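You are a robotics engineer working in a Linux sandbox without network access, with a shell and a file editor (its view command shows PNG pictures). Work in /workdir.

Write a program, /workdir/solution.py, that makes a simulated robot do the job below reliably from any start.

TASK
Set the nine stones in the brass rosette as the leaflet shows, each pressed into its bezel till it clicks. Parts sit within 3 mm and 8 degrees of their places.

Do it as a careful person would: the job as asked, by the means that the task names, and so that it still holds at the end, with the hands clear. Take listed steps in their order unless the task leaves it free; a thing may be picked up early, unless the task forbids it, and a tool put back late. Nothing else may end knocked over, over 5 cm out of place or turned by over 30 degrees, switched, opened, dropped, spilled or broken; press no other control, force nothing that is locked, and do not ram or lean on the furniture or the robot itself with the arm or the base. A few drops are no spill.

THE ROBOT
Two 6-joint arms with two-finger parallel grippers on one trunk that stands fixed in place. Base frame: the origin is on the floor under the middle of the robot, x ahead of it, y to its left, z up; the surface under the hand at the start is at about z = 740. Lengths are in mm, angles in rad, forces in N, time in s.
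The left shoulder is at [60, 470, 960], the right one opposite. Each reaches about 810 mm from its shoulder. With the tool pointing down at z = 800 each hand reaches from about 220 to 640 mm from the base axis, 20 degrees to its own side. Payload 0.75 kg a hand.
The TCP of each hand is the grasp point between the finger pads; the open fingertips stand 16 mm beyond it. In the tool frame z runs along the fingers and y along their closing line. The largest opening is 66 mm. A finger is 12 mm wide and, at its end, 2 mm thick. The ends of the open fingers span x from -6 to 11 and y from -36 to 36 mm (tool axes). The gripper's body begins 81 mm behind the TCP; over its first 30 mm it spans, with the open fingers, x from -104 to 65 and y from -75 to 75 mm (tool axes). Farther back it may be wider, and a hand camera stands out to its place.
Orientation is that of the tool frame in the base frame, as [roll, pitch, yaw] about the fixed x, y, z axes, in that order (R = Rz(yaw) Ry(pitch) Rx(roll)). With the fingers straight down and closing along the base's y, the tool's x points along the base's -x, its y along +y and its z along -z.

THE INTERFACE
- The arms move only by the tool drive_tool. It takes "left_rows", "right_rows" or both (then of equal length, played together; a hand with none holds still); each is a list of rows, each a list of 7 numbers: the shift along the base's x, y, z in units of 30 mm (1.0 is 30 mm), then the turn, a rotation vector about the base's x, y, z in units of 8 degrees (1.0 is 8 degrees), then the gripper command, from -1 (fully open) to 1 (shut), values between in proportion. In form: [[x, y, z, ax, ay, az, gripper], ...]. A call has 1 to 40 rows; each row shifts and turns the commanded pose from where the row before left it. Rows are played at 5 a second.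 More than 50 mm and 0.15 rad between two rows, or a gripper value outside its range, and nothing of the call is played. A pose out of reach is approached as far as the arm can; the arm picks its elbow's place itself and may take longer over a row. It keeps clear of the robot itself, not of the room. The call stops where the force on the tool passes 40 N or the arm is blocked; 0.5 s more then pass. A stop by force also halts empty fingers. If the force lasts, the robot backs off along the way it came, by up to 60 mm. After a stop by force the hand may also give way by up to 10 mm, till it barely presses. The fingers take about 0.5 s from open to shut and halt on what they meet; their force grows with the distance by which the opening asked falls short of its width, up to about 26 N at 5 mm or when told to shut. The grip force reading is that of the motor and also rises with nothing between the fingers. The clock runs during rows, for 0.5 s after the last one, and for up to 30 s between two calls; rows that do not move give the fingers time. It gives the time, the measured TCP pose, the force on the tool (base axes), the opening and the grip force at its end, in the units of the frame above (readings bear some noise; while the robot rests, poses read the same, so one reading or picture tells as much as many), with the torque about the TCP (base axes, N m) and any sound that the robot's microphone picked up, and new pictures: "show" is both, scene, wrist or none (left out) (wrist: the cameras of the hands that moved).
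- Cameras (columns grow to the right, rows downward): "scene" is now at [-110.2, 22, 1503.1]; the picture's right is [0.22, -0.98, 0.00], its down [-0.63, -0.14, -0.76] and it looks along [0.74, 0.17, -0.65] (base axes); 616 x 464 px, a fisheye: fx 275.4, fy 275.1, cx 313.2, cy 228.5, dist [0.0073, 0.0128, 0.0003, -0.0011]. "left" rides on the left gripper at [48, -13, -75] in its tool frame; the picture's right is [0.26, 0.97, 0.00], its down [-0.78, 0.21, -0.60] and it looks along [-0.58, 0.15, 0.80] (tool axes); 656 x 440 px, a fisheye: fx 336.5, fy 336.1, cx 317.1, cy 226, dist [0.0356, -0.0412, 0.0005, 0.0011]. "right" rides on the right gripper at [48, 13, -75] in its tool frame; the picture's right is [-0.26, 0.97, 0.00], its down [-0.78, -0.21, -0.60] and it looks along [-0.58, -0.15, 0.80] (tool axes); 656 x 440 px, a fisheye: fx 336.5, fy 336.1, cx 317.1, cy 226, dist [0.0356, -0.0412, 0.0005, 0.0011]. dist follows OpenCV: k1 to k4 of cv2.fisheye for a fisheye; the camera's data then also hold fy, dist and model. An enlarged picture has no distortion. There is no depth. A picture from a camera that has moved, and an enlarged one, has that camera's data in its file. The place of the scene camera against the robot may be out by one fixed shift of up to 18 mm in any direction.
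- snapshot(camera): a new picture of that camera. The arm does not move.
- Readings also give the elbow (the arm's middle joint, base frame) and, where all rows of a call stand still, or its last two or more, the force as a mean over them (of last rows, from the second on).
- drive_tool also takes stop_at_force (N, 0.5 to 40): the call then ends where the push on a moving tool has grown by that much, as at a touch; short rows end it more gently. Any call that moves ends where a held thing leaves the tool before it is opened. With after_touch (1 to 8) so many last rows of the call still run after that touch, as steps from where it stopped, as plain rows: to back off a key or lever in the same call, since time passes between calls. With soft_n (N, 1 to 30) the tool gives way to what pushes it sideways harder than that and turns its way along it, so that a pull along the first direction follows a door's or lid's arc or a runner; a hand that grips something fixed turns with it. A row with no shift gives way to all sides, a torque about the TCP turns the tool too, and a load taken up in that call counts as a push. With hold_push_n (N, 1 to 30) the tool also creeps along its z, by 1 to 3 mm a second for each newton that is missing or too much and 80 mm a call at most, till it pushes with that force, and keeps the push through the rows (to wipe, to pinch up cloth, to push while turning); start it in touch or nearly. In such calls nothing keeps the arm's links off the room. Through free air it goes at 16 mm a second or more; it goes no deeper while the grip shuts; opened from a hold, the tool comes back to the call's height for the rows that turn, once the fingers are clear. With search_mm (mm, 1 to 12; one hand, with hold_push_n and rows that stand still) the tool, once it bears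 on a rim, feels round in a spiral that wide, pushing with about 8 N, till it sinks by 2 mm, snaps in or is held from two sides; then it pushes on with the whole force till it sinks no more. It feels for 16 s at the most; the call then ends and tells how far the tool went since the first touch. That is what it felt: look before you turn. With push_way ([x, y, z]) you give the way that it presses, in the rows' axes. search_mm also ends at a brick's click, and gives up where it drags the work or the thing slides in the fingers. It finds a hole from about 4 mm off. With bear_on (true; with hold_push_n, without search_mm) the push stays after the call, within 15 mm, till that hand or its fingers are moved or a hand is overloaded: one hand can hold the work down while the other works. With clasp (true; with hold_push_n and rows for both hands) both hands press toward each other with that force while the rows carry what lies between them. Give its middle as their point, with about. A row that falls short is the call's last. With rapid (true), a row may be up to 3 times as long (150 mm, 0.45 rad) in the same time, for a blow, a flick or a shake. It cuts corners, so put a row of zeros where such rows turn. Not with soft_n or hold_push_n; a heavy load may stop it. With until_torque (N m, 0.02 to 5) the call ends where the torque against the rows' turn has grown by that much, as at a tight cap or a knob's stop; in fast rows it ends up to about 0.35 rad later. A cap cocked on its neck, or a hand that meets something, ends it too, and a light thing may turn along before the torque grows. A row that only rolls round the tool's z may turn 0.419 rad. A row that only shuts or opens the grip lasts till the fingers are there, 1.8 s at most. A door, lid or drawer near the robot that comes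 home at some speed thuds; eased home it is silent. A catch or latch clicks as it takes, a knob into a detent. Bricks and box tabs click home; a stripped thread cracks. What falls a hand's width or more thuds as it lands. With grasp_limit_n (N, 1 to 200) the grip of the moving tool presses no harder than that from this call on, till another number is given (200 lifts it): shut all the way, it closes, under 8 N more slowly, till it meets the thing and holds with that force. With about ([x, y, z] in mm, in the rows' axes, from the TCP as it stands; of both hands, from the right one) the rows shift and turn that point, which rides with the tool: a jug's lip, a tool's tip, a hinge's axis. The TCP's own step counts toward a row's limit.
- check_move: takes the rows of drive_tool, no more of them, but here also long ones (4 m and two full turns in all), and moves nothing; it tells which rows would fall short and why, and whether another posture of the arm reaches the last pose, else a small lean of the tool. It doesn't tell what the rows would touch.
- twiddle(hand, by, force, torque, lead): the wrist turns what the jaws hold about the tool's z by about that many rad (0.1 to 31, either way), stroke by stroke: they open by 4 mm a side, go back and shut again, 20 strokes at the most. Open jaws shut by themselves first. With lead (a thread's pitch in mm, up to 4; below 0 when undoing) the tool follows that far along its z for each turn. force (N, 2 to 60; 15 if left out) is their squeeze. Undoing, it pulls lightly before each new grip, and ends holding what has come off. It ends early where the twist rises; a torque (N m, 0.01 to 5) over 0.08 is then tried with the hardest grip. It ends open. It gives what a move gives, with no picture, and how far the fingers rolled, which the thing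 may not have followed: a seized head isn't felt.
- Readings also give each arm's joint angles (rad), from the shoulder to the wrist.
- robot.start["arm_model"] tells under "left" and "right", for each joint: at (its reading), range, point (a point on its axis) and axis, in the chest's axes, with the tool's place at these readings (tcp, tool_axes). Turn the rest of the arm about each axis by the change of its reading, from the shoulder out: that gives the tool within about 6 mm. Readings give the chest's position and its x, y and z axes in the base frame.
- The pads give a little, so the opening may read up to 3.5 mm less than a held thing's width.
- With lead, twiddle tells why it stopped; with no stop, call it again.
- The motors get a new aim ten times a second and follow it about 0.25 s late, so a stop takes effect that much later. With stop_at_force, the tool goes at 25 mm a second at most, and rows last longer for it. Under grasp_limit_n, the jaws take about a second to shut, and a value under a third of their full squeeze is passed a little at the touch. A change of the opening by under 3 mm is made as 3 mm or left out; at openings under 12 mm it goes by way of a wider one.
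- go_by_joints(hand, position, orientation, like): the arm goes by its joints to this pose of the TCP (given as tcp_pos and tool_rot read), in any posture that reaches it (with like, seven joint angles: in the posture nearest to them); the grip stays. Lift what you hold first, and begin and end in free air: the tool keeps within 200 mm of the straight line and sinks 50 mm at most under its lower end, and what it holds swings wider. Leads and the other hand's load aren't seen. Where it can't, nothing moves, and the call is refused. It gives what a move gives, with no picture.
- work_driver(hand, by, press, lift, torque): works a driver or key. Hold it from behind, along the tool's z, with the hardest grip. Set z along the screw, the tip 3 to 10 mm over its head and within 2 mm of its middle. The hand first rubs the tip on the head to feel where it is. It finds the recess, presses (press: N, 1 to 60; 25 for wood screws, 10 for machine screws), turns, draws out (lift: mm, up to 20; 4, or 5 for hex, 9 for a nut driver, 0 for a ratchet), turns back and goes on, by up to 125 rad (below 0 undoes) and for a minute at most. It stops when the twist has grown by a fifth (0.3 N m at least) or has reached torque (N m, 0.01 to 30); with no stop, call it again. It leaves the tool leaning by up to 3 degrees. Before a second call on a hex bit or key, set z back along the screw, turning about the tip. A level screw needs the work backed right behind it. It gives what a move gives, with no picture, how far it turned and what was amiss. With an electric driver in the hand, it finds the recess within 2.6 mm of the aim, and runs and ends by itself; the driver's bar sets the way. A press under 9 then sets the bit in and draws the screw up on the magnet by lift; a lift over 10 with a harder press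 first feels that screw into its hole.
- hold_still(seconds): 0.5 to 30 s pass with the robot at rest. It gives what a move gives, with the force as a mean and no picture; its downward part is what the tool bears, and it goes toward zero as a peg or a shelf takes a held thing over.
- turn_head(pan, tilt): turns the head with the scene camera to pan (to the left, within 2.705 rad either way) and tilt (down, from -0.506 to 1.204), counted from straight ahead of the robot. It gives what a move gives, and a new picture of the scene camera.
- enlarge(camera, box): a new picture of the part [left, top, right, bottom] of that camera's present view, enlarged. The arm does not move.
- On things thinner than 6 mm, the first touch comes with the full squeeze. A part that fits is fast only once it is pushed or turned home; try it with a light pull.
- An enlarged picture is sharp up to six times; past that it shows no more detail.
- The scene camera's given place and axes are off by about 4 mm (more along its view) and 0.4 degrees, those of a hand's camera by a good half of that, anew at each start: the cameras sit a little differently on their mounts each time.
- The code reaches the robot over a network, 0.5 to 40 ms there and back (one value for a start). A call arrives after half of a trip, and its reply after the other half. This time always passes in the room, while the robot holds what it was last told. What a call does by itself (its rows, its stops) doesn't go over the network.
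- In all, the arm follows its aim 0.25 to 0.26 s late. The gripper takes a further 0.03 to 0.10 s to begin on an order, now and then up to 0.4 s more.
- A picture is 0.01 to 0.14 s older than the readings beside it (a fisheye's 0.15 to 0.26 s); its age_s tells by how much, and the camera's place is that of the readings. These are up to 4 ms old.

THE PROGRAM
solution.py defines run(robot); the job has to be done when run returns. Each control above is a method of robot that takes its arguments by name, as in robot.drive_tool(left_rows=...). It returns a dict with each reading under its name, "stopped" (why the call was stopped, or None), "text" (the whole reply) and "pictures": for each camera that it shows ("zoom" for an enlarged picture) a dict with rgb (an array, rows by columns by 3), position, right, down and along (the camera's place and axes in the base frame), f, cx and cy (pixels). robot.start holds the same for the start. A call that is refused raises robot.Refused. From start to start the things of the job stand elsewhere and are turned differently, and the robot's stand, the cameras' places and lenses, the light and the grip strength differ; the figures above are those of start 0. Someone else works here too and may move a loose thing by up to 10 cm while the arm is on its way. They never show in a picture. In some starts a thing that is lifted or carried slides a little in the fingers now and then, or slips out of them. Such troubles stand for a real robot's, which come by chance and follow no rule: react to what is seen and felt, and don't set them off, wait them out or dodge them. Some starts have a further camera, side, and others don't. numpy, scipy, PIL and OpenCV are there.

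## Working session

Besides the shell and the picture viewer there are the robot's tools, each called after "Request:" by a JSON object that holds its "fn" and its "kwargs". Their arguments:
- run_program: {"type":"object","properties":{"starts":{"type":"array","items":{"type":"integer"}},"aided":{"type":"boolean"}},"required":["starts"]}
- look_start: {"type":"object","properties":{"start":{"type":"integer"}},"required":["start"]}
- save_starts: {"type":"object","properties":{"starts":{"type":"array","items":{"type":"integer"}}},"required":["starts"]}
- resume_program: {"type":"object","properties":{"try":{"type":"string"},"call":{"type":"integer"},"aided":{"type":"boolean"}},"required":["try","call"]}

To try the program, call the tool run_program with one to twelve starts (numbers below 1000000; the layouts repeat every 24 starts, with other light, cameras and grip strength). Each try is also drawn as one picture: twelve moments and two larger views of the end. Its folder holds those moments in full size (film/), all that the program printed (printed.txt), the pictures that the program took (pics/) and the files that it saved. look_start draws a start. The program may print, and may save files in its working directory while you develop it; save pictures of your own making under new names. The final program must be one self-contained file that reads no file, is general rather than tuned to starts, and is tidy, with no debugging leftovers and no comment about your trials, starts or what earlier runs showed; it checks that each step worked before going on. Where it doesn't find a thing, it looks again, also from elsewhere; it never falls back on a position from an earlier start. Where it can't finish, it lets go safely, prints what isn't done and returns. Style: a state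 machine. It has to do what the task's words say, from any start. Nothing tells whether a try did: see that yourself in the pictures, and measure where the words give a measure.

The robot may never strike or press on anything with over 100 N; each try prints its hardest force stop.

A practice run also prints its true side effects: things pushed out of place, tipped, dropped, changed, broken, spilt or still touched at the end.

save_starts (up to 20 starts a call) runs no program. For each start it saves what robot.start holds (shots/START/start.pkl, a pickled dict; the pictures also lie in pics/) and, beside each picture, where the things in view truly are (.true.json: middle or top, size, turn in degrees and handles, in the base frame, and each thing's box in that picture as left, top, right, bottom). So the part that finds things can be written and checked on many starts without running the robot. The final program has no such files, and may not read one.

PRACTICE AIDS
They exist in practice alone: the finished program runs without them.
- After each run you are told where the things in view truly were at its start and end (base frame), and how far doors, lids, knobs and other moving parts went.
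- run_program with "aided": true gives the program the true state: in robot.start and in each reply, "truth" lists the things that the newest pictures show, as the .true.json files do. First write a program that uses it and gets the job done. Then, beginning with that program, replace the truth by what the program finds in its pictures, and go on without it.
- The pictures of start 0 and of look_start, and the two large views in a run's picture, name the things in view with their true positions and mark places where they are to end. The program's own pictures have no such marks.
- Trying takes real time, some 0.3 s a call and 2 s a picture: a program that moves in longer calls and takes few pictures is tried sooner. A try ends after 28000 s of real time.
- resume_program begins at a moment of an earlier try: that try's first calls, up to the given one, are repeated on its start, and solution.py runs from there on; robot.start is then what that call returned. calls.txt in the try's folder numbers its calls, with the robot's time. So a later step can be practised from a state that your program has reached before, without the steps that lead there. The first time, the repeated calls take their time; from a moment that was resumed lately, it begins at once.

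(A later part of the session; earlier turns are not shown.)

```bash
cd /workdir; ls -R runs/003_start0 | head -80; cut -c1-420 runs/003_start0/printed.txt; cat runs/003_start0/calls.txt | cut -c1-200
```

```text
runs/003_start0:
calls.txt
film
film.png
log.pkl
pics
printed.txt
solution.py

runs/003_start0/film:
00_0s.png
01_6s.png
02_6s.png
03_7s.png
04_7s.png
05_14s.png
06_14s.png
07_20s.png
08_20s.png
09_26s.png
10_26s.png
11_26s.png

runs/003_start0/pics:
000_left.json
000_left.png
000_right.json
000_right.png
000_scene.json
000_scene.png
001_left.json
001_left.png
002_right.json
002_right.png
004_scene.json
004_scene.png
005_zoom.json
005_zoom.png
006_zoom.json
006_zoom.png
007_zoom.json
007_zoom.png
008_left.json
008_left.png
009_zoom.json
009_zoom.png
010_left.json
010_left.png
012_zoom.json
012_zoom.png
013_left.json
013_left.png
014_left.json
014_left.png
015_left.json
015_left.png
016_left.json
016_left.png
018_left.json
018_left.png
019_left.json
019_left.png
020_left.json
020_left.png
start clock: 0.0 | left_tcp_pos: [374.4, 182.4, 989.5] | left_tool_rot: [3.131, -0.012, 3.138] | left_contact_force: [0.5, -0.6, 0.3] | left_moment: [0.02, -0.03, -0.03] | left_width: 66.0 | left_grip_force: 0.1 | left_joint angles: [0.74, 0.253, 0.0, 1.473, 0.002, 1.433, 0.735] | left_elbow: [158.0, 379.8, 1235.1] | right_tcp_pos: [277.5, -78.4, 1071.7] | right_tool_rot: [-3.129, -0.009, -3.135] | right_contact_forc
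go left [300, 450, 1000] clock: 2.8 | left_tcp_pos: [303.2, 448.6, 1001.7] | left_tool_rot: [-3.133, 0.0, -3.14] | left_contact_force: [3.6, -0.9, 1.1] | left_mean force: [3.5, -0.05, 0.24] | left_moment: [0.04, -0.11, -0.02] | left_width: 66.0 | left_grip_force: 0.0 | left_joint angles: [0.08, -0.36, 0.0, 2.133, 0.009, 1.368, 0.08] | left_elbow: [9.8, 474.1, 1262.0] | right_tcp_pos: [277.9, -77.8, 1071.5] | right_to
go right [300, -450, 1000] clock: 6.1 | left_tcp_pos: [303.2, 448.6, 1001.8] | left_tool_rot: [-3.133, 0.0, -3.14] | left_contact_force: [3.5, -1.0, 1.0] | left_mean force: [3.28, -0.32, 0.49] | left_moment: [0.04, -0.1, 0.0] | left_width: 66.0 | left_grip_force: 0.0 | left_joint angles: [0.08, -0.36, 0.0, 2.133, 0.009, 1.368, 0.08] | left_elbow: [9.8, 474.1, 1262.0] | right_tcp_pos: [299.8, -452.2, 1005.6] | right_t
head clock: 7.3 | left_tcp_pos: [303.2, 448.6, 1001.8] | left_tool_rot: [-3.133, 0.0, -3.14] | left_contact_force: [3.0, -1.4, 0.9] | left_moment: [0.05, -0.1, 0.01] | left_width: 66.0 | left_grip_force: 0.0 | left_joint angles: [0.08, -0.36, 0.0, 2.133, 0.009, 1.368, 0.08] | left_elbow: [9.8, 474.1, 1262.0] | right_tcp_pos: [299.8, -452.2, 1005.6] | right_tool_rot: [3.126, -0.003, 3.14] | right_contact_force: [2.9, 
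z 4.03 times; it has an f, cx and cy of its own
z 6.03 times; it has an f, cx and cy of its own
z 2.09 times; it has an f, cx and cy of its own
go left [600, 60, 950] clock: 11.1 | left_tcp_pos: [596.5, 66.7, 951.0] | left_tool_rot: [-3.138, 0.592, 3.138] | left_contact_force: [-2.0, 2.2, 0.2] | left_moment: [-0.05, -0.09, 0.0] | left_width: 66.0 | left_grip_force: 0.0 | left_joint angles: [0.757, 1.093, 0.0, 0.239, -0.398, 1.37, 0.745] | left_elbow: [272.8, 268.0, 1045.1] | left hand out of reach, approached as far as the arm can: row 15 (row 15: the arm is
z 1.67 times; it has an f, cx and cy of its own
go left [440, 60, 900] clock: 13.5 | left_tcp_pos: [435.6, 70.3, 888.1] | left_tool_rot: [3.126, -0.019, -3.142] | left_contact_force: [6.2, -7.0, -1.3] | left_mean force: [6.14, -6.56, -0.75] | left_moment: [-0.02, -0.03, -0.01] | left_width: 66.0 | left_grip_force: 0.0 | left_joint angles: [0.815, 0.796, 0.0, 0.906, 0.003, 1.464, 0.815] | left_elbow: [236.1, 283.9, 1127.0] | right_tcp_pos: [299.8, -452.2, 1005.5] |
z 1.75 times; it has an f, cx and cy of its own
go left [520, 40, 820] clock: 14.9 | left_tcp_pos: [491.8, 53.6, 838.7] | left_tool_rot: [3.142, -0.005, -3.141] | left_contact_force: [-1.7, 2.0, 0.4] | left_moment: [-0.02, -0.1, 0.01] | left_width: 66.0 | left_grip_force: 0.0 | left_joint angles: [0.766, 1.223, 0.0, 0.241, 0.003, 1.682, 0.766] | left_elbow: [277.9, 260.0, 1006.0] | left hand out of reach, approached as far as the arm can: row 4 (row 4: joint 2 at 
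go left [520, 40, 790] clock: 16.3 | left_tcp_pos: [488.4, 56.8, 792.3] | left_tool_rot: [3.121, -0.028, -3.14] | left_contact_force: [4.3, -4.0, -1.8] | left_mean force: [4.92, -5.01, -1.94] | left_moment: [0.03, 0.01, 0.01] | left_width: 66.0 | left_grip_force: 0.1 | left_joint angles: [0.766, 1.225, 0.0, 0.389, 0.005, 1.56, 0.766] | left_elbow: [277.9, 260.1, 1005.0] | right_tcp_pos: [299.8, -452.2, 1005.5] | righ
go left [520, 40, 790] clock: 18.0 | left_tcp_pos: [489.0, 56.9, 793.3] | left_tool_rot: [3.122, -0.026, -3.14] | left_contact_force: [7.4, -6.4, -2.2] | left_mean force: [6.79, -6.54, -2.05] | left_moment: [0.07, 0.02, -0.05] | left_width: 0.0 | left_grip_force: 18.3 | left_joint angles: [0.766, 1.218, 0.0, 0.401, 0.005, 1.553, 0.766] | left_elbow: [278.1, 260.8, 1007.8] | right_tcp_pos: [299.8, -452.2, 1005.5] | ri
go left [520, 40, 790] clock: 19.6 | left_tcp_pos: [489.0, 56.8, 793.1] | left_tool_rot: [3.124, -0.024, -3.14] | left_contact_force: [7.7, -6.9, -2.7] | left_mean force: [7.62, -7.29, -1.84] | left_moment: [0.01, 0.06, 0.03] | left_width: 26.0 | left_grip_force: 0.0 | left_joint angles: [0.766, 1.215, 0.0, 0.408, 0.005, 1.548, 0.766] | left_elbow: [278.0, 260.9, 1009.2] | right_tcp_pos: [299.8, -452.2, 1005.5] | rig
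go left [470, 259, 820] clock: 22.2 | left_tcp_pos: [439.8, 272.9, 836.1] | left_tool_rot: [3.14, -0.028, -3.138] | left_contact_force: [4.3, -1.8, -0.6] | left_mean force: [4.48, -2.24, -1.06] | left_moment: [0.1, 0.09, -0.02] | left_width: 66.0 | left_grip_force: 0.1 | left_joint angles: [0.473, 0.452, 0.0, 1.714, 0.014, 1.002, 0.468] | left_elbow: [224.0, 386.1, 1204.0] | right_tcp_pos: [299.8, -452.2, 1005.5] | r
go left [462, 173, 800] clock: 23.9 | left_tcp_pos: [431.8, 186.8, 823.2] | left_tool_rot: [-3.135, -0.012, 3.141] | left_contact_force: [-3.1, 2.7, 1.5] | left_mean force: [-3.5, 2.5, 0.5] | left_moment: [-0.06, -0.09, 0.0] | left_width: 66.0 | left_grip_force: 0.1 | left_joint angles: [0.644, 0.572, 0.0, 1.548, 0.016, 1.026, 0.635] | left_elbow: [230.0, 342.0, 1180.1] | right_tcp_pos: [299.8, -452.2, 1005.5] | righ
go left [434, 354, 800] clock: 26.3 | left_tcp_pos: [403.8, 366.3, 820.8] | left_tool_rot: [-3.135, -0.026, -3.141] | left_contact_force: [3.4, -0.8, -2.3] | left_mean force: [3.8, -1.14, -1.8] | left_moment: [0.05, 0.08, -0.02] | left_width: 66.0 | left_grip_force: 0.1 | left_joint angles: [0.286, 0.305, 0.0, 2.03, 0.017, 0.829, 0.272] | left_elbow: [200.9, 428.8, 1228.1] | right_tcp_pos: [299.8, -452.2, 1005.5] | r
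1 2.8 s drive_tool
2 6.1 s drive_tool
3 7.3 s turn_head
4 7.3 s enlarge
5 7.4 s enlarge
6 7.4 s enlarge
7 11.1 s drive_tool
8 11.2 s enlarge
9 13.5 s drive_tool
10 13.5 s enlarge
11 14.9 s drive_tool
12 16.3 s drive_tool
13 18.0 s drive_tool
14 19.6 s drive_tool
15 22.2 s drive_tool
16 23.9 s drive_tool
17 26.3 s drive_tool
```

View /workdir/runs/003_start0/film.png

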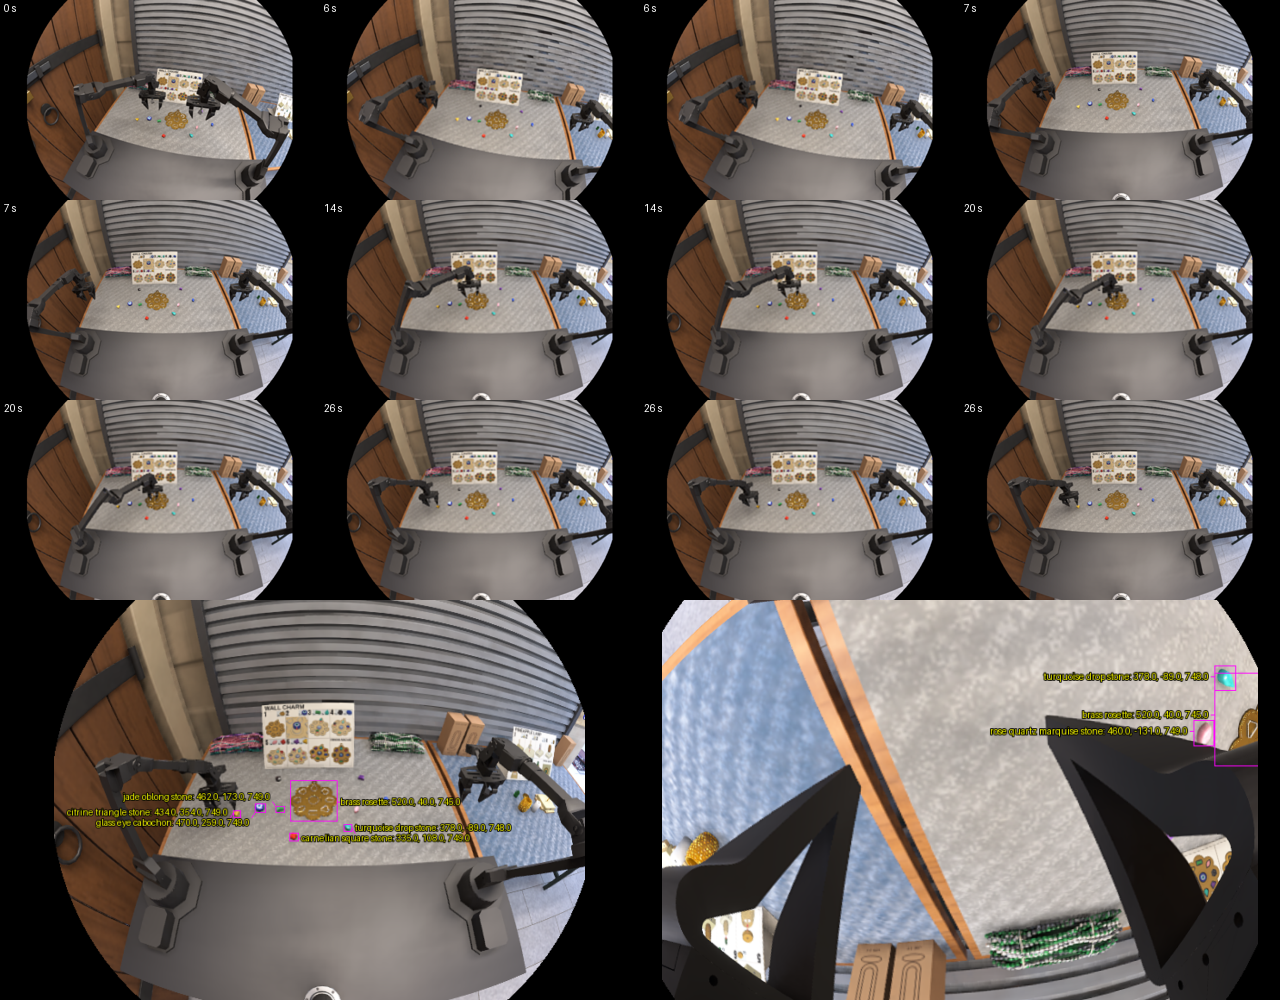

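View /workdir/runs/003_start0/pics/005_zoom.png

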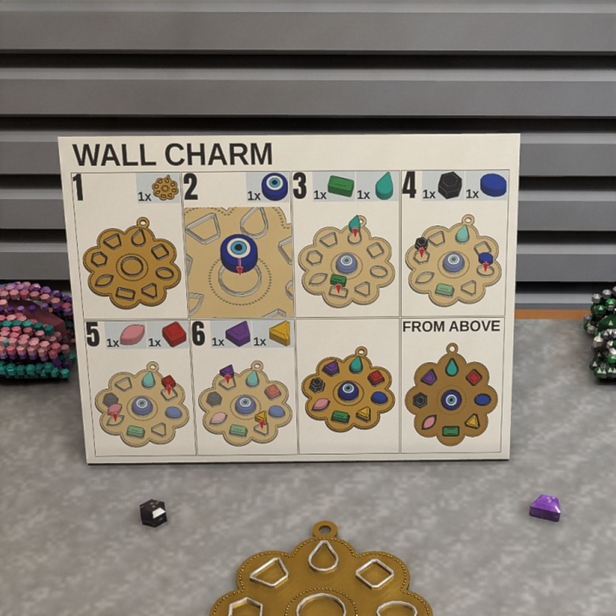

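View /workdir/runs/003_start0/pics/006_zoom.png

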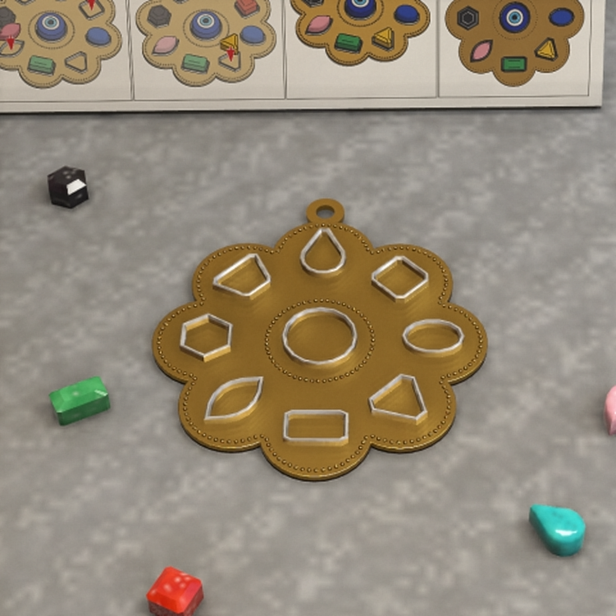

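View /workdir/runs/003_start0/pics/007_zoom.png

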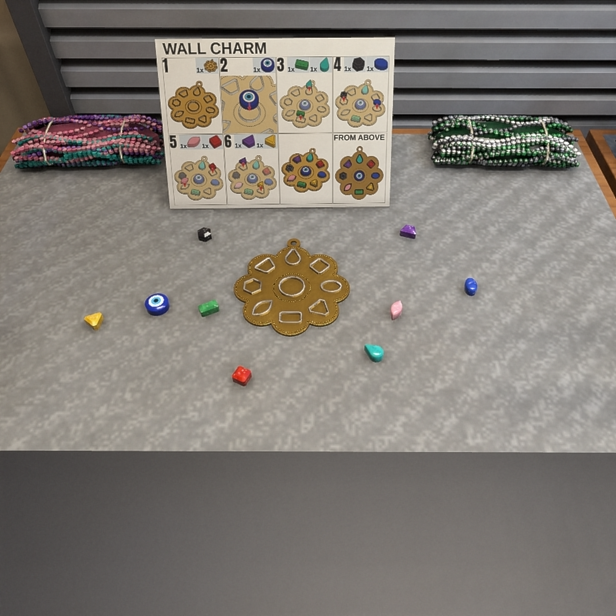

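View /workdir/runs/003_start0/pics/009_zoom.png

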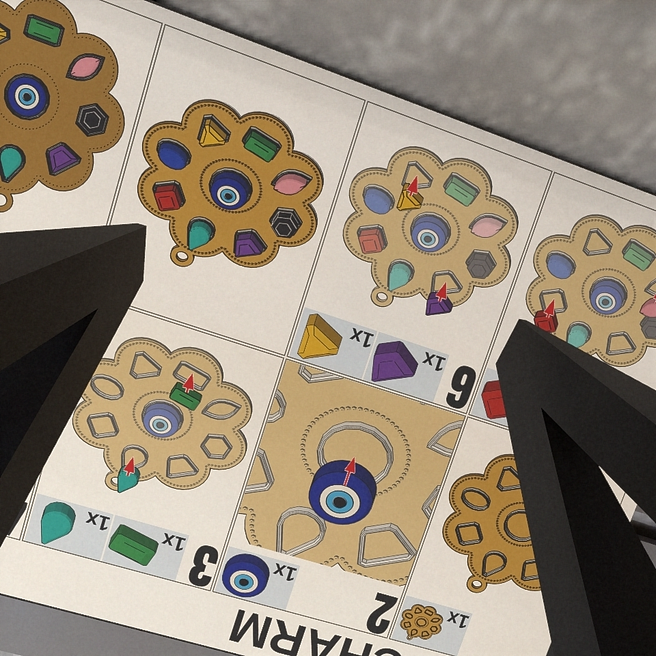

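View /workdir/runs/003_start0/pics/012_zoom.png

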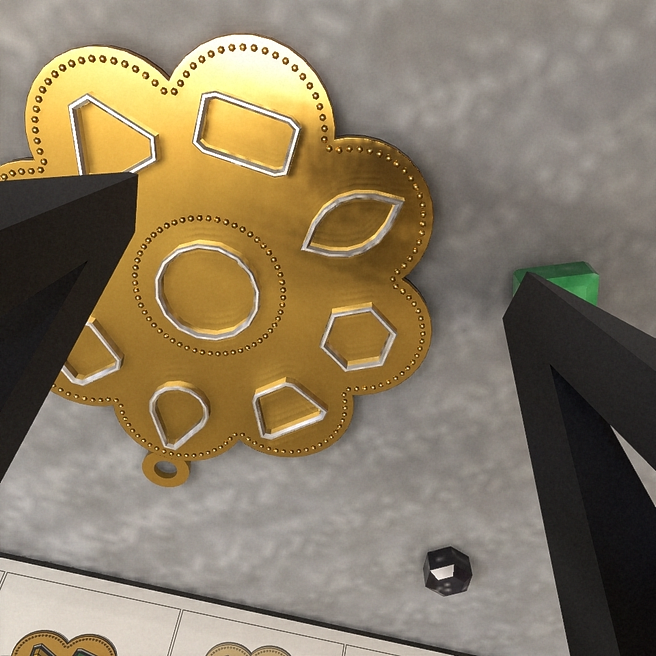

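View /workdir/runs/003_start0/pics/014_left.png

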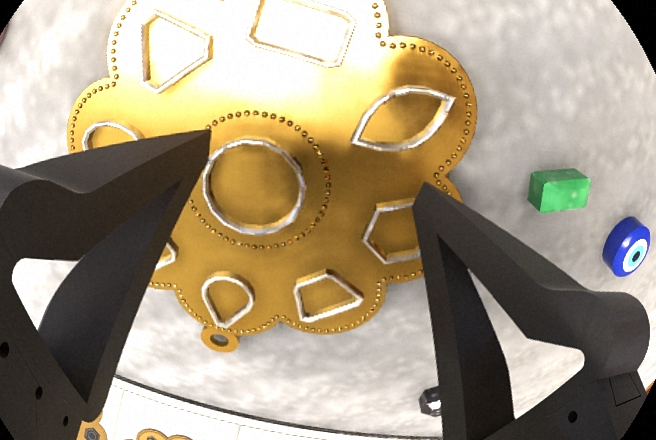

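```bash
cd /workdir; python3 -c "
import pickle,cv2,numpy as np
L=pickle.load(open('runs/003_start0/log.pkl','rb'))
for i in (7,11,12):
    print(L[i][0]); print('\n'.join(l for l in L[i][1]['text'].split('\n') if 'reach' in l or 'allow' in l or 'lean' in l))
print({k:v for k,v in L[11][1].items() if k not in('text','pictures')})
print({k:(v if k!='rgb' else v.shape) for k,v in L[10][1]['pictures']['zoom'].items()})
print({k:(v if k!='rgb' else v.shape) for k,v in L[9][1]['pictures']['left'].items()})
print(L[10][1].keys())
im=[cv2.imread('runs/003_start0/pics/%03d_left.png'%i) for i in (15,16,19,20)]
cv2.imwrite('pics/a.png',np.vstack([np.hstack(im[:2]),np.hstack(im[2:])]))
"
```

```text
go left [600, 60, 950]
left hand out of reach, approached as far as the arm can: row 15 (row 15: the arm is stretched; short by 9.0 mm and 0.017 rad)
left joints allow a turn about the tool's z of: [3.665, -2.269]
go left [520, 40, 820]
left hand out of reach, approached as far as the arm can: row 4 (row 4: joint 2 at its end (1 is at the shoulder); short by 30.0 mm and 0.0 rad)
left joints allow a turn about the tool's z of: [3.665, -2.269]
go left [520, 40, 790]
left joints allow a turn about the tool's z of: [3.665, -2.269]
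{'stopped': None, 'clock': 14.9, 'left_tcp_pos': [491.8, 53.6, 838.7], 'left_tool_rot': [3.142, -0.005, -3.141], 'left_contact_force': [-1.7, 2.0, 0.4], 'left_moment': [-0.02, -0.1, 0.01], 'left_width': 66.0, 'left_grip_force': 0.0, 'left_joint angles': [0.766, 1.223, 0.0, 0.241, 0.003, 1.682, 0.766], 'left_elbow': [277.9, 260.0, 1006.0], 'left hand out of reach, approached as far as the arm can': 'row 4 (row 4: joint 2 at its end (1 is at the shoulder); short by 30.0 mm and 0.0 rad)', 'right_tcp_pos': [299.8, -452.2, 1005.5], 'right_tool_rot': [3.126, -0.003, 3.14], 'right_contact_force': [2.4, -0.1, 1.1], 'right_moment': [-0.05, 0.07, -0.03], 'right_width': 66.0, 'right_grip_force': 0.0, 'right_joint angles': [0.059, -0.374, 0.0, 2.131, 0.017, 1.386, 0.058], 'right_elbow': [6.1, -472.9, 1261.0], "left joints allow a turn about the tool's z of": [3.665, -2.269], 'chest position': [0.0, 0.2, 960.1], 'chest axes': [[1.0, 0.0, 0.0], [0.0, 1.0, 0.0], [0.0, 0.0, 1.0]], 'head pan, tilt': [0.0, 0.848], 'truth': [{'name': 'turquoise drop stone', 'centre': [378.0, -89.0, 748.0], 'size': [22.0, 32.0, 17.0], 'yaw': -37.0, 'tilt': 0, 'foot_top_z': [740.0, 757.0]}, {'name': 'carnelian square stone', 'centre': [335.0, 108.0, 749.0], 'size': [28.0, 28.0, 17.0], 'yaw': 18.0, 'tilt': 0, 'foot_top_z': [740.0, 757.0]}, {'name': 'lapis oval stone', 'centre': [510.0, -261.0, 749.0], 'size': [30.0, 20.0, 17.0], 'yaw': 2.0, 'tilt': 0, 'foot_top_z': [740.0, 757.0]}, {'name': 'citrine triangle stone', 'centre': [434.0, 354.0, 749.0], 'size': [27.0, 27.0, 17.0], 'yaw': 7.0, 'tilt': 0, 'foot_top_z': [740.0, 757.0]}, {'name': 'jade oblong stone', 'centre': [462.0, 173.0, 749.0], 'size': [30.0, 16.0, 17.0], 'yaw': -63.0, 'tilt': 0, 'foot_top_z': [740.0, 757.0]}, {'name': 'rose quartz marquise stone',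 'centre': [460.0, -131.0, 749.0], 'size': [25.0, 25.0, 17.0], 'yaw': 110.0, 'tilt': 0, 'foot_top_z': [740.0, 757.0]}, {'name': 'onyx hexagon stone', 'centre': [635.0, 203.0, 749.0], 'size': [23.0, 27.0, 17.0], 'yaw': 42.0, 'tilt': 0, 'foot_top_z': [740.0, 757.0]}, {'name': 'glass eye cabochon', 'centre': [470.0, 259.0, 749.0], 'size': [37.0, 37.0, 17.0], 'yaw': 70.0, 'tilt': 0, 'foot_top_z': [740.0, 757.0]}, {'name': 'brass rosette', 'centre': [520.0, 40.0, 745.0], 'size': [196.0, 216.0, 10.0], 'yaw': -90.0, 'tilt': 0, 'foot_top_z': [740.0, 750.0]}, {'name': 'wall charm leaflet', 'centre': [808.0, 71.0, 873.0], 'size': [420.0, 193.0, 265.0], 'yaw': -89.0, 'tilt': 0, 'foot_top_z': [740.0, 1005.0]}]}
{'position': array([389.4,  55.3, 963.7]), 'right': array([-0.2558,  0.9665,  0.0186]), 'down': array([0.7857, 0.1967, 0.5865]), 'along': array([ 0.5632,  0.1647, -0.8098]), 'f': 587.5, 'cx': 332.7, 'cy': 351.6, 'age_s': 0.179, 'rgb': (656, 656, 3)}
{'position': array([389.4,  55.3, 963.7]), 'right': array([-0.2558,  0.9665,  0.0186]), 'down': array([0.7857, 0.1967, 0.5865]), 'along': array([ 0.5632,  0.1647, -0.8098]), 'f': 336.5, 'cx': 317.1, 'cy': 226.0, 'fy': 336.1, 'dist': array([ 0.0356, -0.0412,  0.0005,  0.0011]), 'model': 'fisheye', 'age_s': 0.182, 'rgb': (440, 656, 3)}
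dict_keys(['stopped', 'text', '1.75 times; it has an f, cx and cy of its own', 'truth', 'pictures'])
```

View /workdir/pics/a.png

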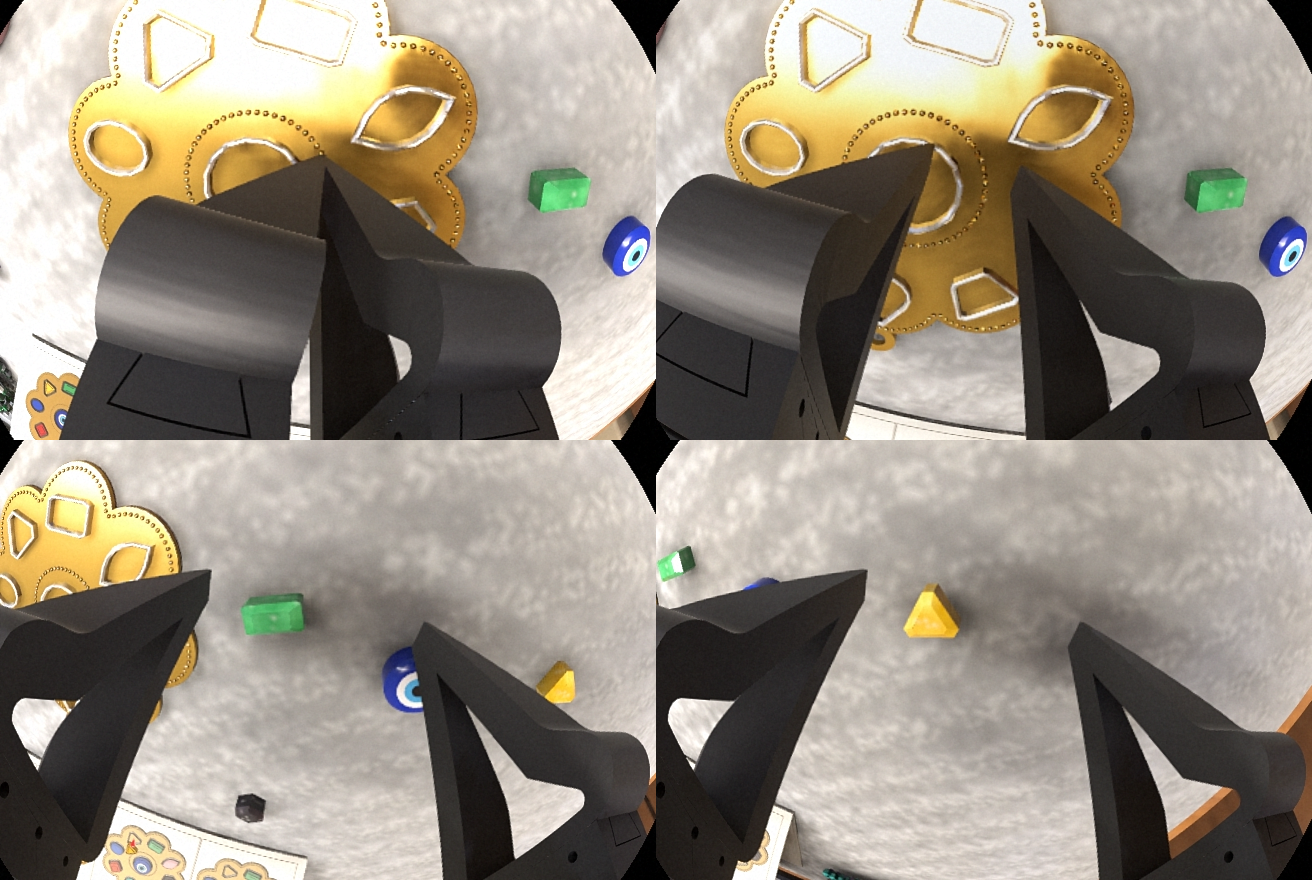

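```bash
cd /workdir; python3 -c "
import pickle,cv2,numpy as np
S=[pickle.load(open(f'shots/{s}/start.pkl','rb')) for s in range(12)]
im=[cv2.resize(d['pictures']['scene']['rgb'][60:400,80:540,::-1],(400,296),interpolation=cv2.INTER_AREA) for d in S]
cv2.imwrite('pics/a.png',np.vstack([np.hstack(im[i:i+4]) for i in (0,4,8)]))
im=[cv2.resize(d['pictures']['right']['rgb'][:,:,::-1],(400,268),interpolation=cv2.INTER_AREA) for d in S]
cv2.imwrite('pics/b.png',np.vstack([np.hstack(im[i:i+4]) for i in (0,4,8)]))
for d in S:
    p=d['pictures']['right'];print(p['f'],p['cx'],p['cy'],p['dist'],p['age_s'], d['chest position'])
"
```

```text
336.5 317.1 226.0 [ 0.0356 -0.0412  0.0005  0.0011] 0.195 [0.0, 0.2, 960.1]
336.5 317.1 226.0 [ 0.0356 -0.0412  0.0005  0.0011] 0.231 [-0.2, 0.0, 960.0]
336.5 317.1 226.0 [ 0.0356 -0.0412  0.0005  0.0011] 0.196 [0.0, 0.0, 959.9]
336.5 317.1 226.0 [ 0.0356 -0.0412  0.0005  0.0011] 0.194 [-0.0, 0.1, 960.0]
336.5 317.1 226.0 [ 0.0356 -0.0412  0.0005  0.0011] 0.205 [-0.1, 0.0, 960.2]
336.5 317.1 226.0 [ 0.0356 -0.0412  0.0005  0.0011] 0.243 [-0.0, 0.0, 960.1]
336.5 317.1 226.0 [ 0.0356 -0.0412  0.0005  0.0011] 0.202 [-0.0, -0.2, 959.9]
336.5 317.1 226.0 [ 0.0356 -0.0412  0.0005  0.0011] 0.198 [-0.0, -0.1, 960.1]
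336.5 317.1 226.0 [ 0.0356 -0.0412  0.0005  0.0011] 0.216 [-0.1, 0.0, 960.0]
336.5 317.1 226.0 [ 0.0356 -0.0412  0.0005  0.0011] 0.203 [0.3, 0.0, 960.1]
336.5 317.1 226.0 [ 0.0356 -0.0412  0.0005  0.0011] 0.203 [0.1, 0.1, 959.9]
336.5 317.1 226.0 [ 0.0356 -0.0412  0.0005  0.0011] 0.23 [-0.1, -0.2, 960.0]
```

View /workdir/pics/a.png

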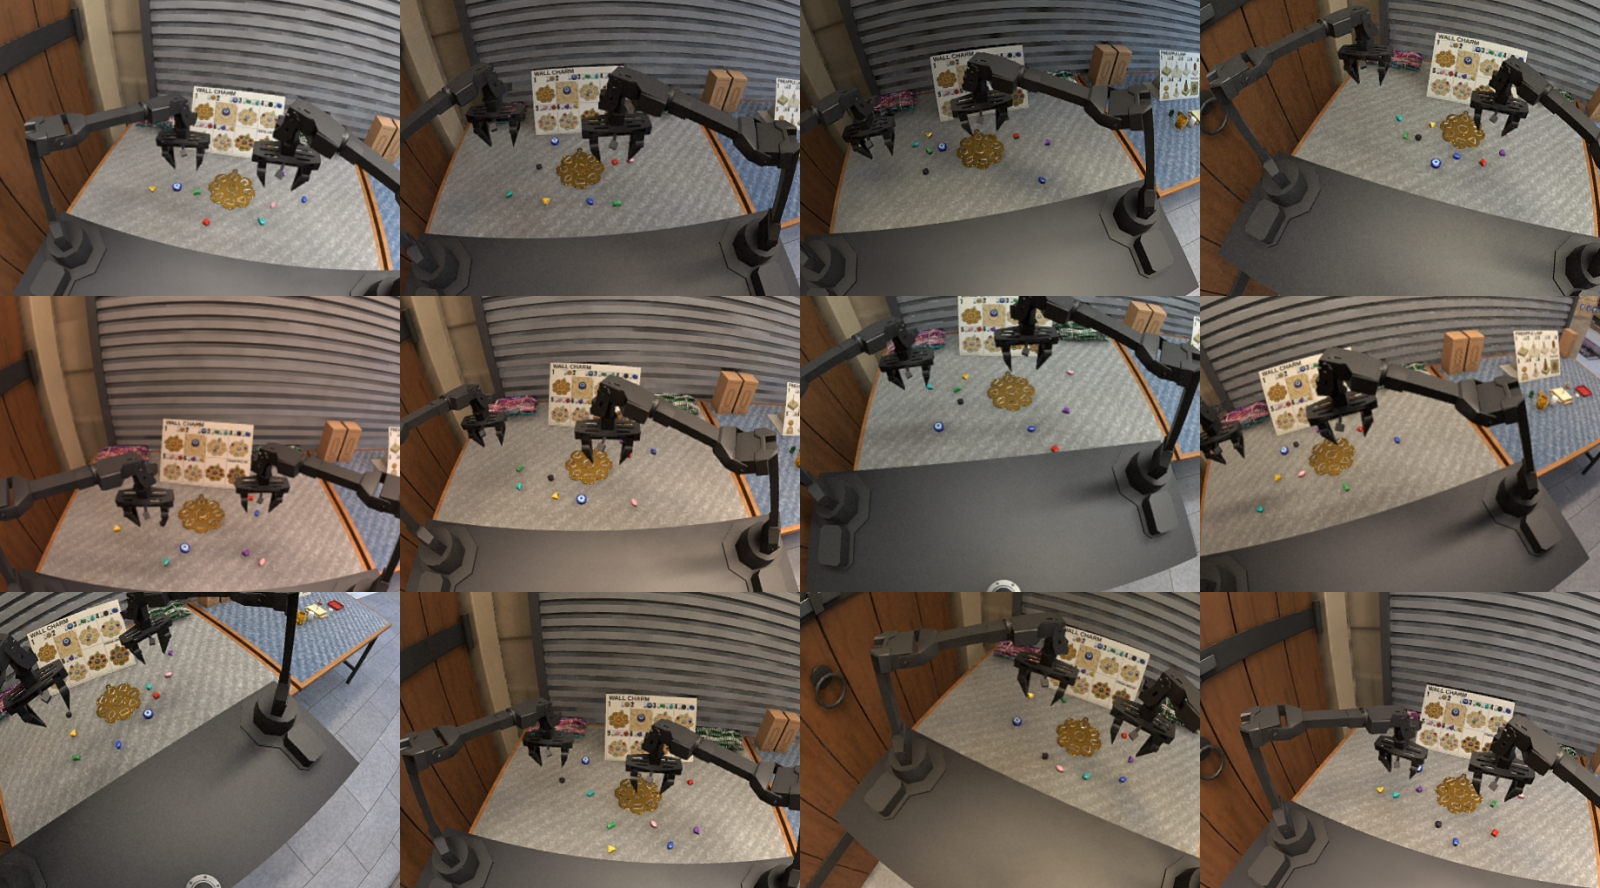

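View /workdir/pics/b.png

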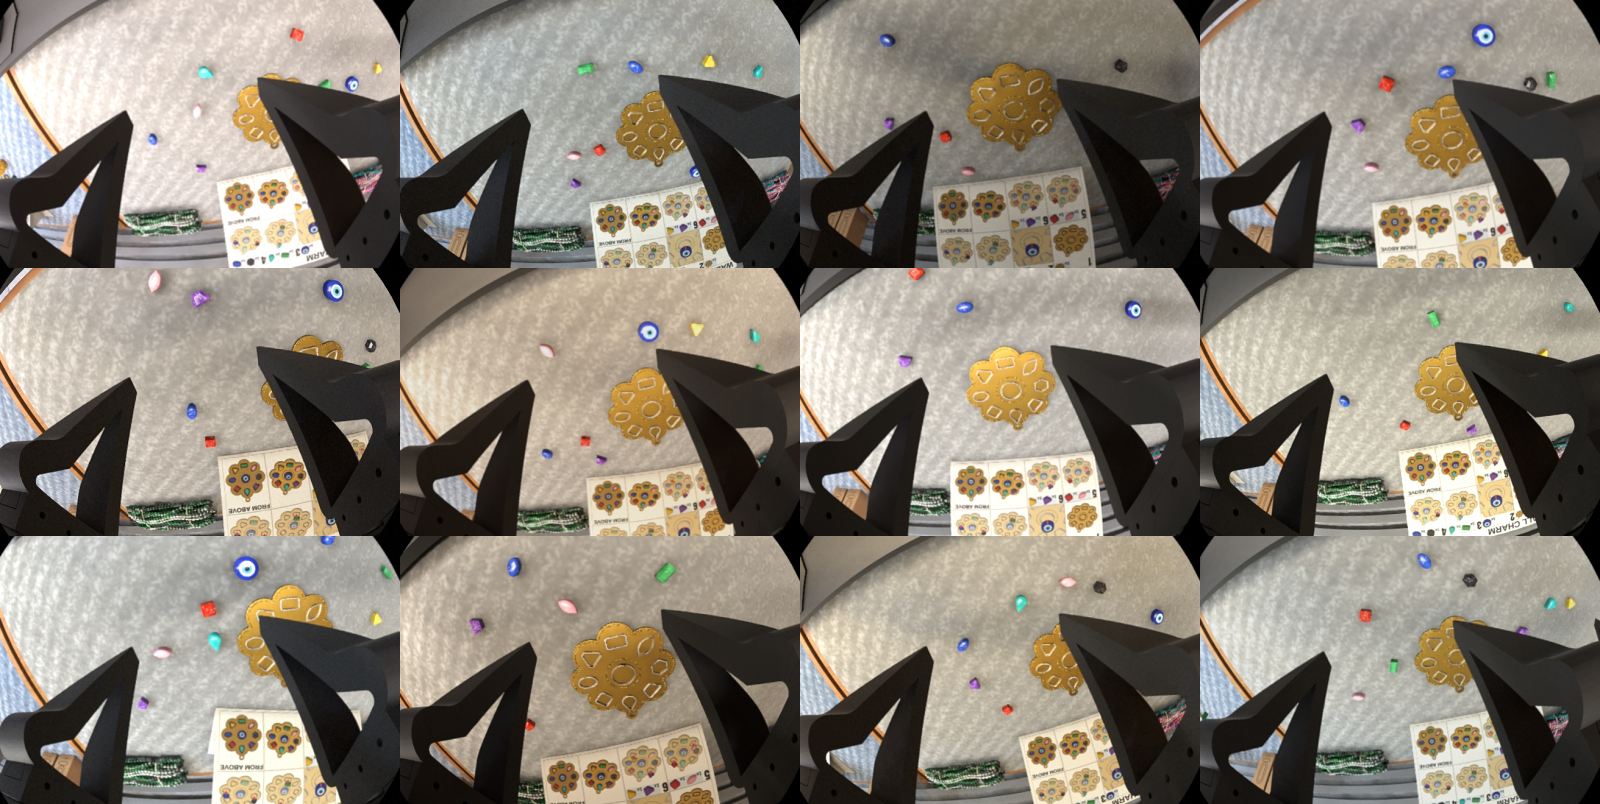

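```bash
cd /workdir; mkdir -p dev; cat > dev/lib0.py <<'EOF'
import numpy as np, pickle, cv2
from scipy.spatial.transform import Rotation as Rot
LOG=[]
DOWN=Rot.from_matrix(np.diag([-1,1,-1.]))
SH={'left':np.array([60,470,960.]),'right':np.array([60,-470,960.])}
def tool(yaw,lean=0):
    return Rot.from_euler('z',yaw,degrees=True)*Rot.from_euler('y',-lean,degrees=True)*DOWN
def pose(r,h):
    return np.array(r[h+'_tcp_pos'],float), Rot.from_euler('xyz',r[h+'_tool_rot'])
def rows(p0,R0,p1,R1,g,step=35):
    d=np.array(p1)-p0; w=(R1*R0.inv()).as_rotvec()
    n=int(max(np.linalg.norm(d)/step,np.linalg.norm(w)/0.13))+1
    return [[float(v) for v in list(d/n/30)+list(w/n/np.radians(8))+[g]]]*n
class X:
    def __init__(s,robot):
        s.robot=robot; s.r=robot.start; LOG.append(('start',s.r))
        s.C={h:pose(s.r,h) for h in SH}; s.g={h:-1 for h in SH}
    def keep(s,tag,r,h=None):
        LOG.append((tag,r))
        if 'clock' in r: s.r=r
        if h:
            p,R=pose(r,h); e=(R*s.C[h][1].inv()).as_rotvec(degrees=True)
            extra=[l for l in r['text'].split('\n') if not any(l.startswith(k) for k in('clock','left_','right_','chest','head','left joints','right joints'))]
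            print(len(LOG)-1,tag,'t',r['clock'],'p',p,'e',np.round(p-s.C[h][0],1),np.round(e,1),'F',r.get(h+'_mean force',r[h+'_contact_force']),'w',r[h+'_width'],r[h+'_grip_force'],r['stopped'] or '',extra or '')
        return r
    def go(s,h,p=None,R=None,g=None,still=3,step=35,**kw):
        p=s.C[h][0] if p is None else np.array(p,float); R=s.C[h][1] if R is None else R
        if g is not None: s.g[h]=g
        rr=rows(*s.C[h],p,R,s.g[h],step)+[[0,0,0,0,0,0,s.g[h]]]*still
        while len(rr)>40:
            s.robot.drive_tool(**{h+'_rows':rr[:40]}); rr=rr[40:]
        r=s.robot.drive_tool(**{h+'_rows':rr},**kw)
        s.C[h]=(p,R)
        s.keep('go %s'%h,r,h)
        if r['stopped'] or 'out of reach' in r['text']: s.C[h]=pose(r,h)
        return r
    def by(s,h,d,**kw): return s.go(h,s.C[h][0]+d,**kw)
    def zoom(s,cam,box):
        r=s.robot.enlarge(camera=cam,box=[int(v) for v in box]); r['_state']={k:v for k,v in s.r.items() if k not in('pictures','text')}; r['_cam']=cam
        LOG.append(('zoom '+cam,r)); return r['pictures']['zoom']
    def truth(s,name):
        for t in s.r.get('truth',[]):
            if name in t['name']: return t
    def save(s): pickle.dump(LOG,open('log.pkl','wb'))
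def proj_fish(pic,P):
    d=np.atleast_2d(P)-pic['position']; c=d@np.array([pic['right'],pic['down'],pic['along']]).T
    r=np.hypot(c[:,0],c[:,1]); th=np.arctan2(r,c[:,2]); k=pic['dist']
    t=th*(1+k[0]*th**2+k[1]*th**4+k[2]*th**6+k[3]*th**8)
    return np.c_[pic['cx']+pic['f']*t*c[:,0]/r,pic['cy']+pic['fy']*t*c[:,1]/r]
EOF
cat dev/lib0.py > solution.py; cat >> solution.py <<'EOF'
def run(robot):
    x=X(robot)
    x.go('right',[300,-450,1000],DOWN)
    x.go('left',[400,200,950],tool(-35))
    r=x.keep('head',robot.turn_head(pan=0,tilt=0.85)); sc=r['pictures']['scene']
    u=proj_fish(sc,[400,200,1000])[0]
    x.zoom('scene',[u[0]-60,u[1]-60,u[0]+60,u[1]+60])
    x.go('left',[400,200,950],tool(90))
    x.zoom('scene',[u[0]-60,u[1]-60,u[0]+60,u[1]+60])
    # rosette views
    for p,R in [([440,110,860],tool(-40,-15)),([470,90,840],tool(-40,0)),([470,90,830],tool(50,0)),([470,90,830],tool(-130,0)),([490,70,830],tool(140,-20))]:
        x.go('left',p,R,show='wrist')
        x.zoom('left',[110,0,530,420])
    x.go('left',[474,86,800],tool(-45),g=1,show='wrist')
    x.go('left',[474,86,745],stop_at_force=6,still=0,show='wrist')
    x.by('left',[0,0,1],show='wrist')
    x.by('left',[-30,30,0],stop_at_force=15,still=0,show='wrist')
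    print(x.truth('rosette'))
    x.by('left',[0,0,60],g=-1,show='wrist')
    print(x.truth('rosette'))
    x.save()
EOF
```

```text
(no output)
```

Request:
{"fn": "run_program", "kwargs": {"starts": [0], "aided": true}}

```text
start 0: the program ran to its end; ended at 39 s after 21 calls; force stops 0; side effects: none; picture: runs/004_start0/film.png
truly, at the start (base frame, mm): turquoise drop stone middle [378.0, -89.0, 748.0], turned -37.0 degrees; carnelian square stone middle [335.0, 108.0, 749.0], turned 18.0 degrees; lapis oval stone middle [510.0, -261.0, 749.0], turned 2.0 degrees; citrine triangle stone middle [434.0, 354.0, 749.0], turned 7.0 degrees; jade oblong stone middle [462.0, 173.0, 749.0], turned -63.0 degrees; rose quartz marquise stone middle [460.0, -131.0, 749.0], turned 110.0 degrees; onyx hexagon stone middle [635.0, 203.0, 749.0], turned 42.0 degrees; amethyst trapeze stone middle [642.0, -170.0, 748.0], turned 26.0 degrees; glass eye cabochon middle [470.0, 259.0, 749.0], turned 70.0 degrees; brass rosette middle [520.0, 40.0, 745.0], turned -90.0 degrees
truly, at the end (base frame, mm): turquoise drop stone middle [378.0, -89.0, 748.0], turned -37.0 degrees; carnelian square stone middle [335.0, 108.0, 749.0], turned 18.0 degrees; citrine triangle stone middle [434.0, 354.0, 749.0], turned 7.0 degrees; jade oblong stone middle [462.0, 173.0, 749.0], turned -63.0 degrees; rose quartz marquise stone middle [460.0, -131.0, 749.0], turned 110.0 degrees; onyx hexagon stone middle [635.0, 203.0, 749.0], turned 42.0 degrees; amethyst trapeze stone middle [642.0, -170.0, 748.0], turned 26.0 degrees; glass eye cabochon middle [470.0, 259.0, 749.0], turned 70.0 degrees; brass rosette middle [518.0, 42.0, 745.0], turned -90.0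 degrees; wall charm leaflet middle [808.0, 71.0, 873.0], turned -89.0 degrees
1 go right t 3.4 p [ 298.2 -451.9 1003.8] e [-1.8 -1.9  3.8] [ 0.9  0.5 -0.1] F [3.5, 0.18, 1.04] w 66.0 0.0  
2 go left t 5.5 p [399.4 198.  953.8] e [-0.6 -2.   3.8] [-0.7  0.1  0.1] F [0.36, -0.67, 1.93] w 66.0 0.0  
5 go left t 11.3 p [398.6 201.9 951.9] e [-1.4  1.9  1.9] [ 1.5 -0.1 -0.2] F [-3.06, 2.76, -0.7] w 66.0 0.1  
7 go left t 16.1 p [440.1 110.3 860.2] e [0.1 0.3 0.2] [-0.5  0.6  0.6] F [-5.78, 5.32, -0.29] w 66.0 0.0  
9 go left t 17.8 p [465.2  92.2 825.9] e [ -4.8   2.2 -14.1] [0.7 1.8 0.1] F [5.5, -4.98, -1.54] w 66.0 0.1  
11 go left t 21.6 p [467.6  92.5 824.5] e [-2.4  2.5 -5.5] [ 1.4  0.  -0.1] F [0.21, 0.17, 0.11] w 66.0 0.0  
13 go left t 24.6 p [467.4  92.2 828.9] e [-2.6  2.2 -1.1] [  0.7   2.2 -98.2] F [-5.5, 5.5, 1.0] w 66.0 0.3  ['left hand out of reach, approached as far as the arm can: row 12 (row 12: joint 6 at its end (1 is at the shoulder); short by 1.0 mm and 0.07 rad)']
15 go left t 25.4 p [471.3  90.9 821.1] e [-18.7  20.9  -8.9] [14.1 14.4 -7.4] F [4.1, -4.0, -0.9] w 66.0 0.1  ['left hand out of reach, approached as far as the arm can: row 1 (row 1: joint 6 at its end (1 is at the shoulder); short by 5.0 mm and 0.052 rad)']
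17 go left t 31.4 p [475.1  87.1 807.6] e [1.1 1.1 7.6] [2.2 2.3 0.5] F [-4.88, 4.65, 0.8] w 0.0 19.0  
18 go left t 34.3 p [477.1  84.9 764. ] e [ 3.1 -1.1 19. ] [1.8 2.  0.4] F [5.2, -5.5, 5.3] w 0.0 19.3 stopped in row 2 (left hand): the force on the tool changed by as much as was asked; the commanded pose now lies on the row's line, as far along as the tool got ["stopped in row 2 (left hand): the force on the tool changed by as much as was asked; the commanded pose now lies on the row's line, as far along as the tool got"]
19 go left t 35.6 p [475.5  86.1 764.3] e [-1.6  1.2 -0.7] [ 0.4  0.4 -0.2] F [1.68, -1.51, -0.38] w 0.0 18.7  
20 go left t 37.9 p [440.  118.  755.9] e [-7.1  3.1 -9.1] [ 1.1  1.3 -0.4] F [4.4, -4.7, -2.6] w 0.0 19.2  
{'name': 'brass rosette', 'centre': [518.0, 42.0, 745.0], 'size': [196.0, 216.0, 10.0], 'yaw': -90.0, 'tilt': 0, 'foot_top_z': [740.0, 750.0]}
21 go left t 39.4 p [440.6 117.7 815.3] e [-6.5  2.8 -9.7] [ 1.4  1.6 -0.4] F [0.42, -0.72, -2.46] w 66.0 0.2  
{'name': 'brass rosette', 'centre': [518.0, 42.0, 745.0], 'size': [196.0, 216.0, 10.0], 'yaw': -90.0, 'tilt': 0, 'foot_top_z': [740.0, 750.0]}
```

```bash
cd /workdir; ls runs/004_start0/pics | grep png | tr '\n' ' '; cat > dev/mont.py <<'EOF'
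import sys,cv2,numpy as np
out=sys.argv[1]; nc=int(sys.argv[2]); w=int(sys.argv[3]); fs=sys.argv[4:]
ims=[cv2.imread(f) for f in fs]
ims=[cv2.resize(i,(w,int(i.shape[0]*w/i.shape[1])),interpolation=cv2.INTER_AREA) for i in ims]
for i,f in zip(ims,fs): cv2.putText(i,f.split('/')[-1][:-4],(4,14),0,0.5,(0,0,255),1)
h=max(i.shape[0] for i in ims)
ims=[np.pad(i,((0,h-i.shape[0]),(0,0),(0,0))) for i in ims]
while len(ims)%nc: ims.append(np.zeros_like(ims[0]))
cv2.imwrite(out,np.vstack([np.hstack(ims[i:i+nc]) for i in range(0,len(ims),nc)]))
EOF
python3 dev/mont.py pics/a.png 3 520 $(ls runs/004_start0/pics/*zoom.png | head -5) $(ls runs/004_start0/pics/*left.png | tail -4)
```

```text
000_left.png 000_right.png 000_scene.png 004_scene.png 005_zoom.png 007_zoom.png 008_left.png 010_zoom.png 011_left.png 012_zoom.png 013_left.png 015_zoom.png 016_left.png 017_zoom.png 018_left.png 019_zoom.png 020_left.png 022_left.png 023_left.png 024_left.png 026_left.png 
```

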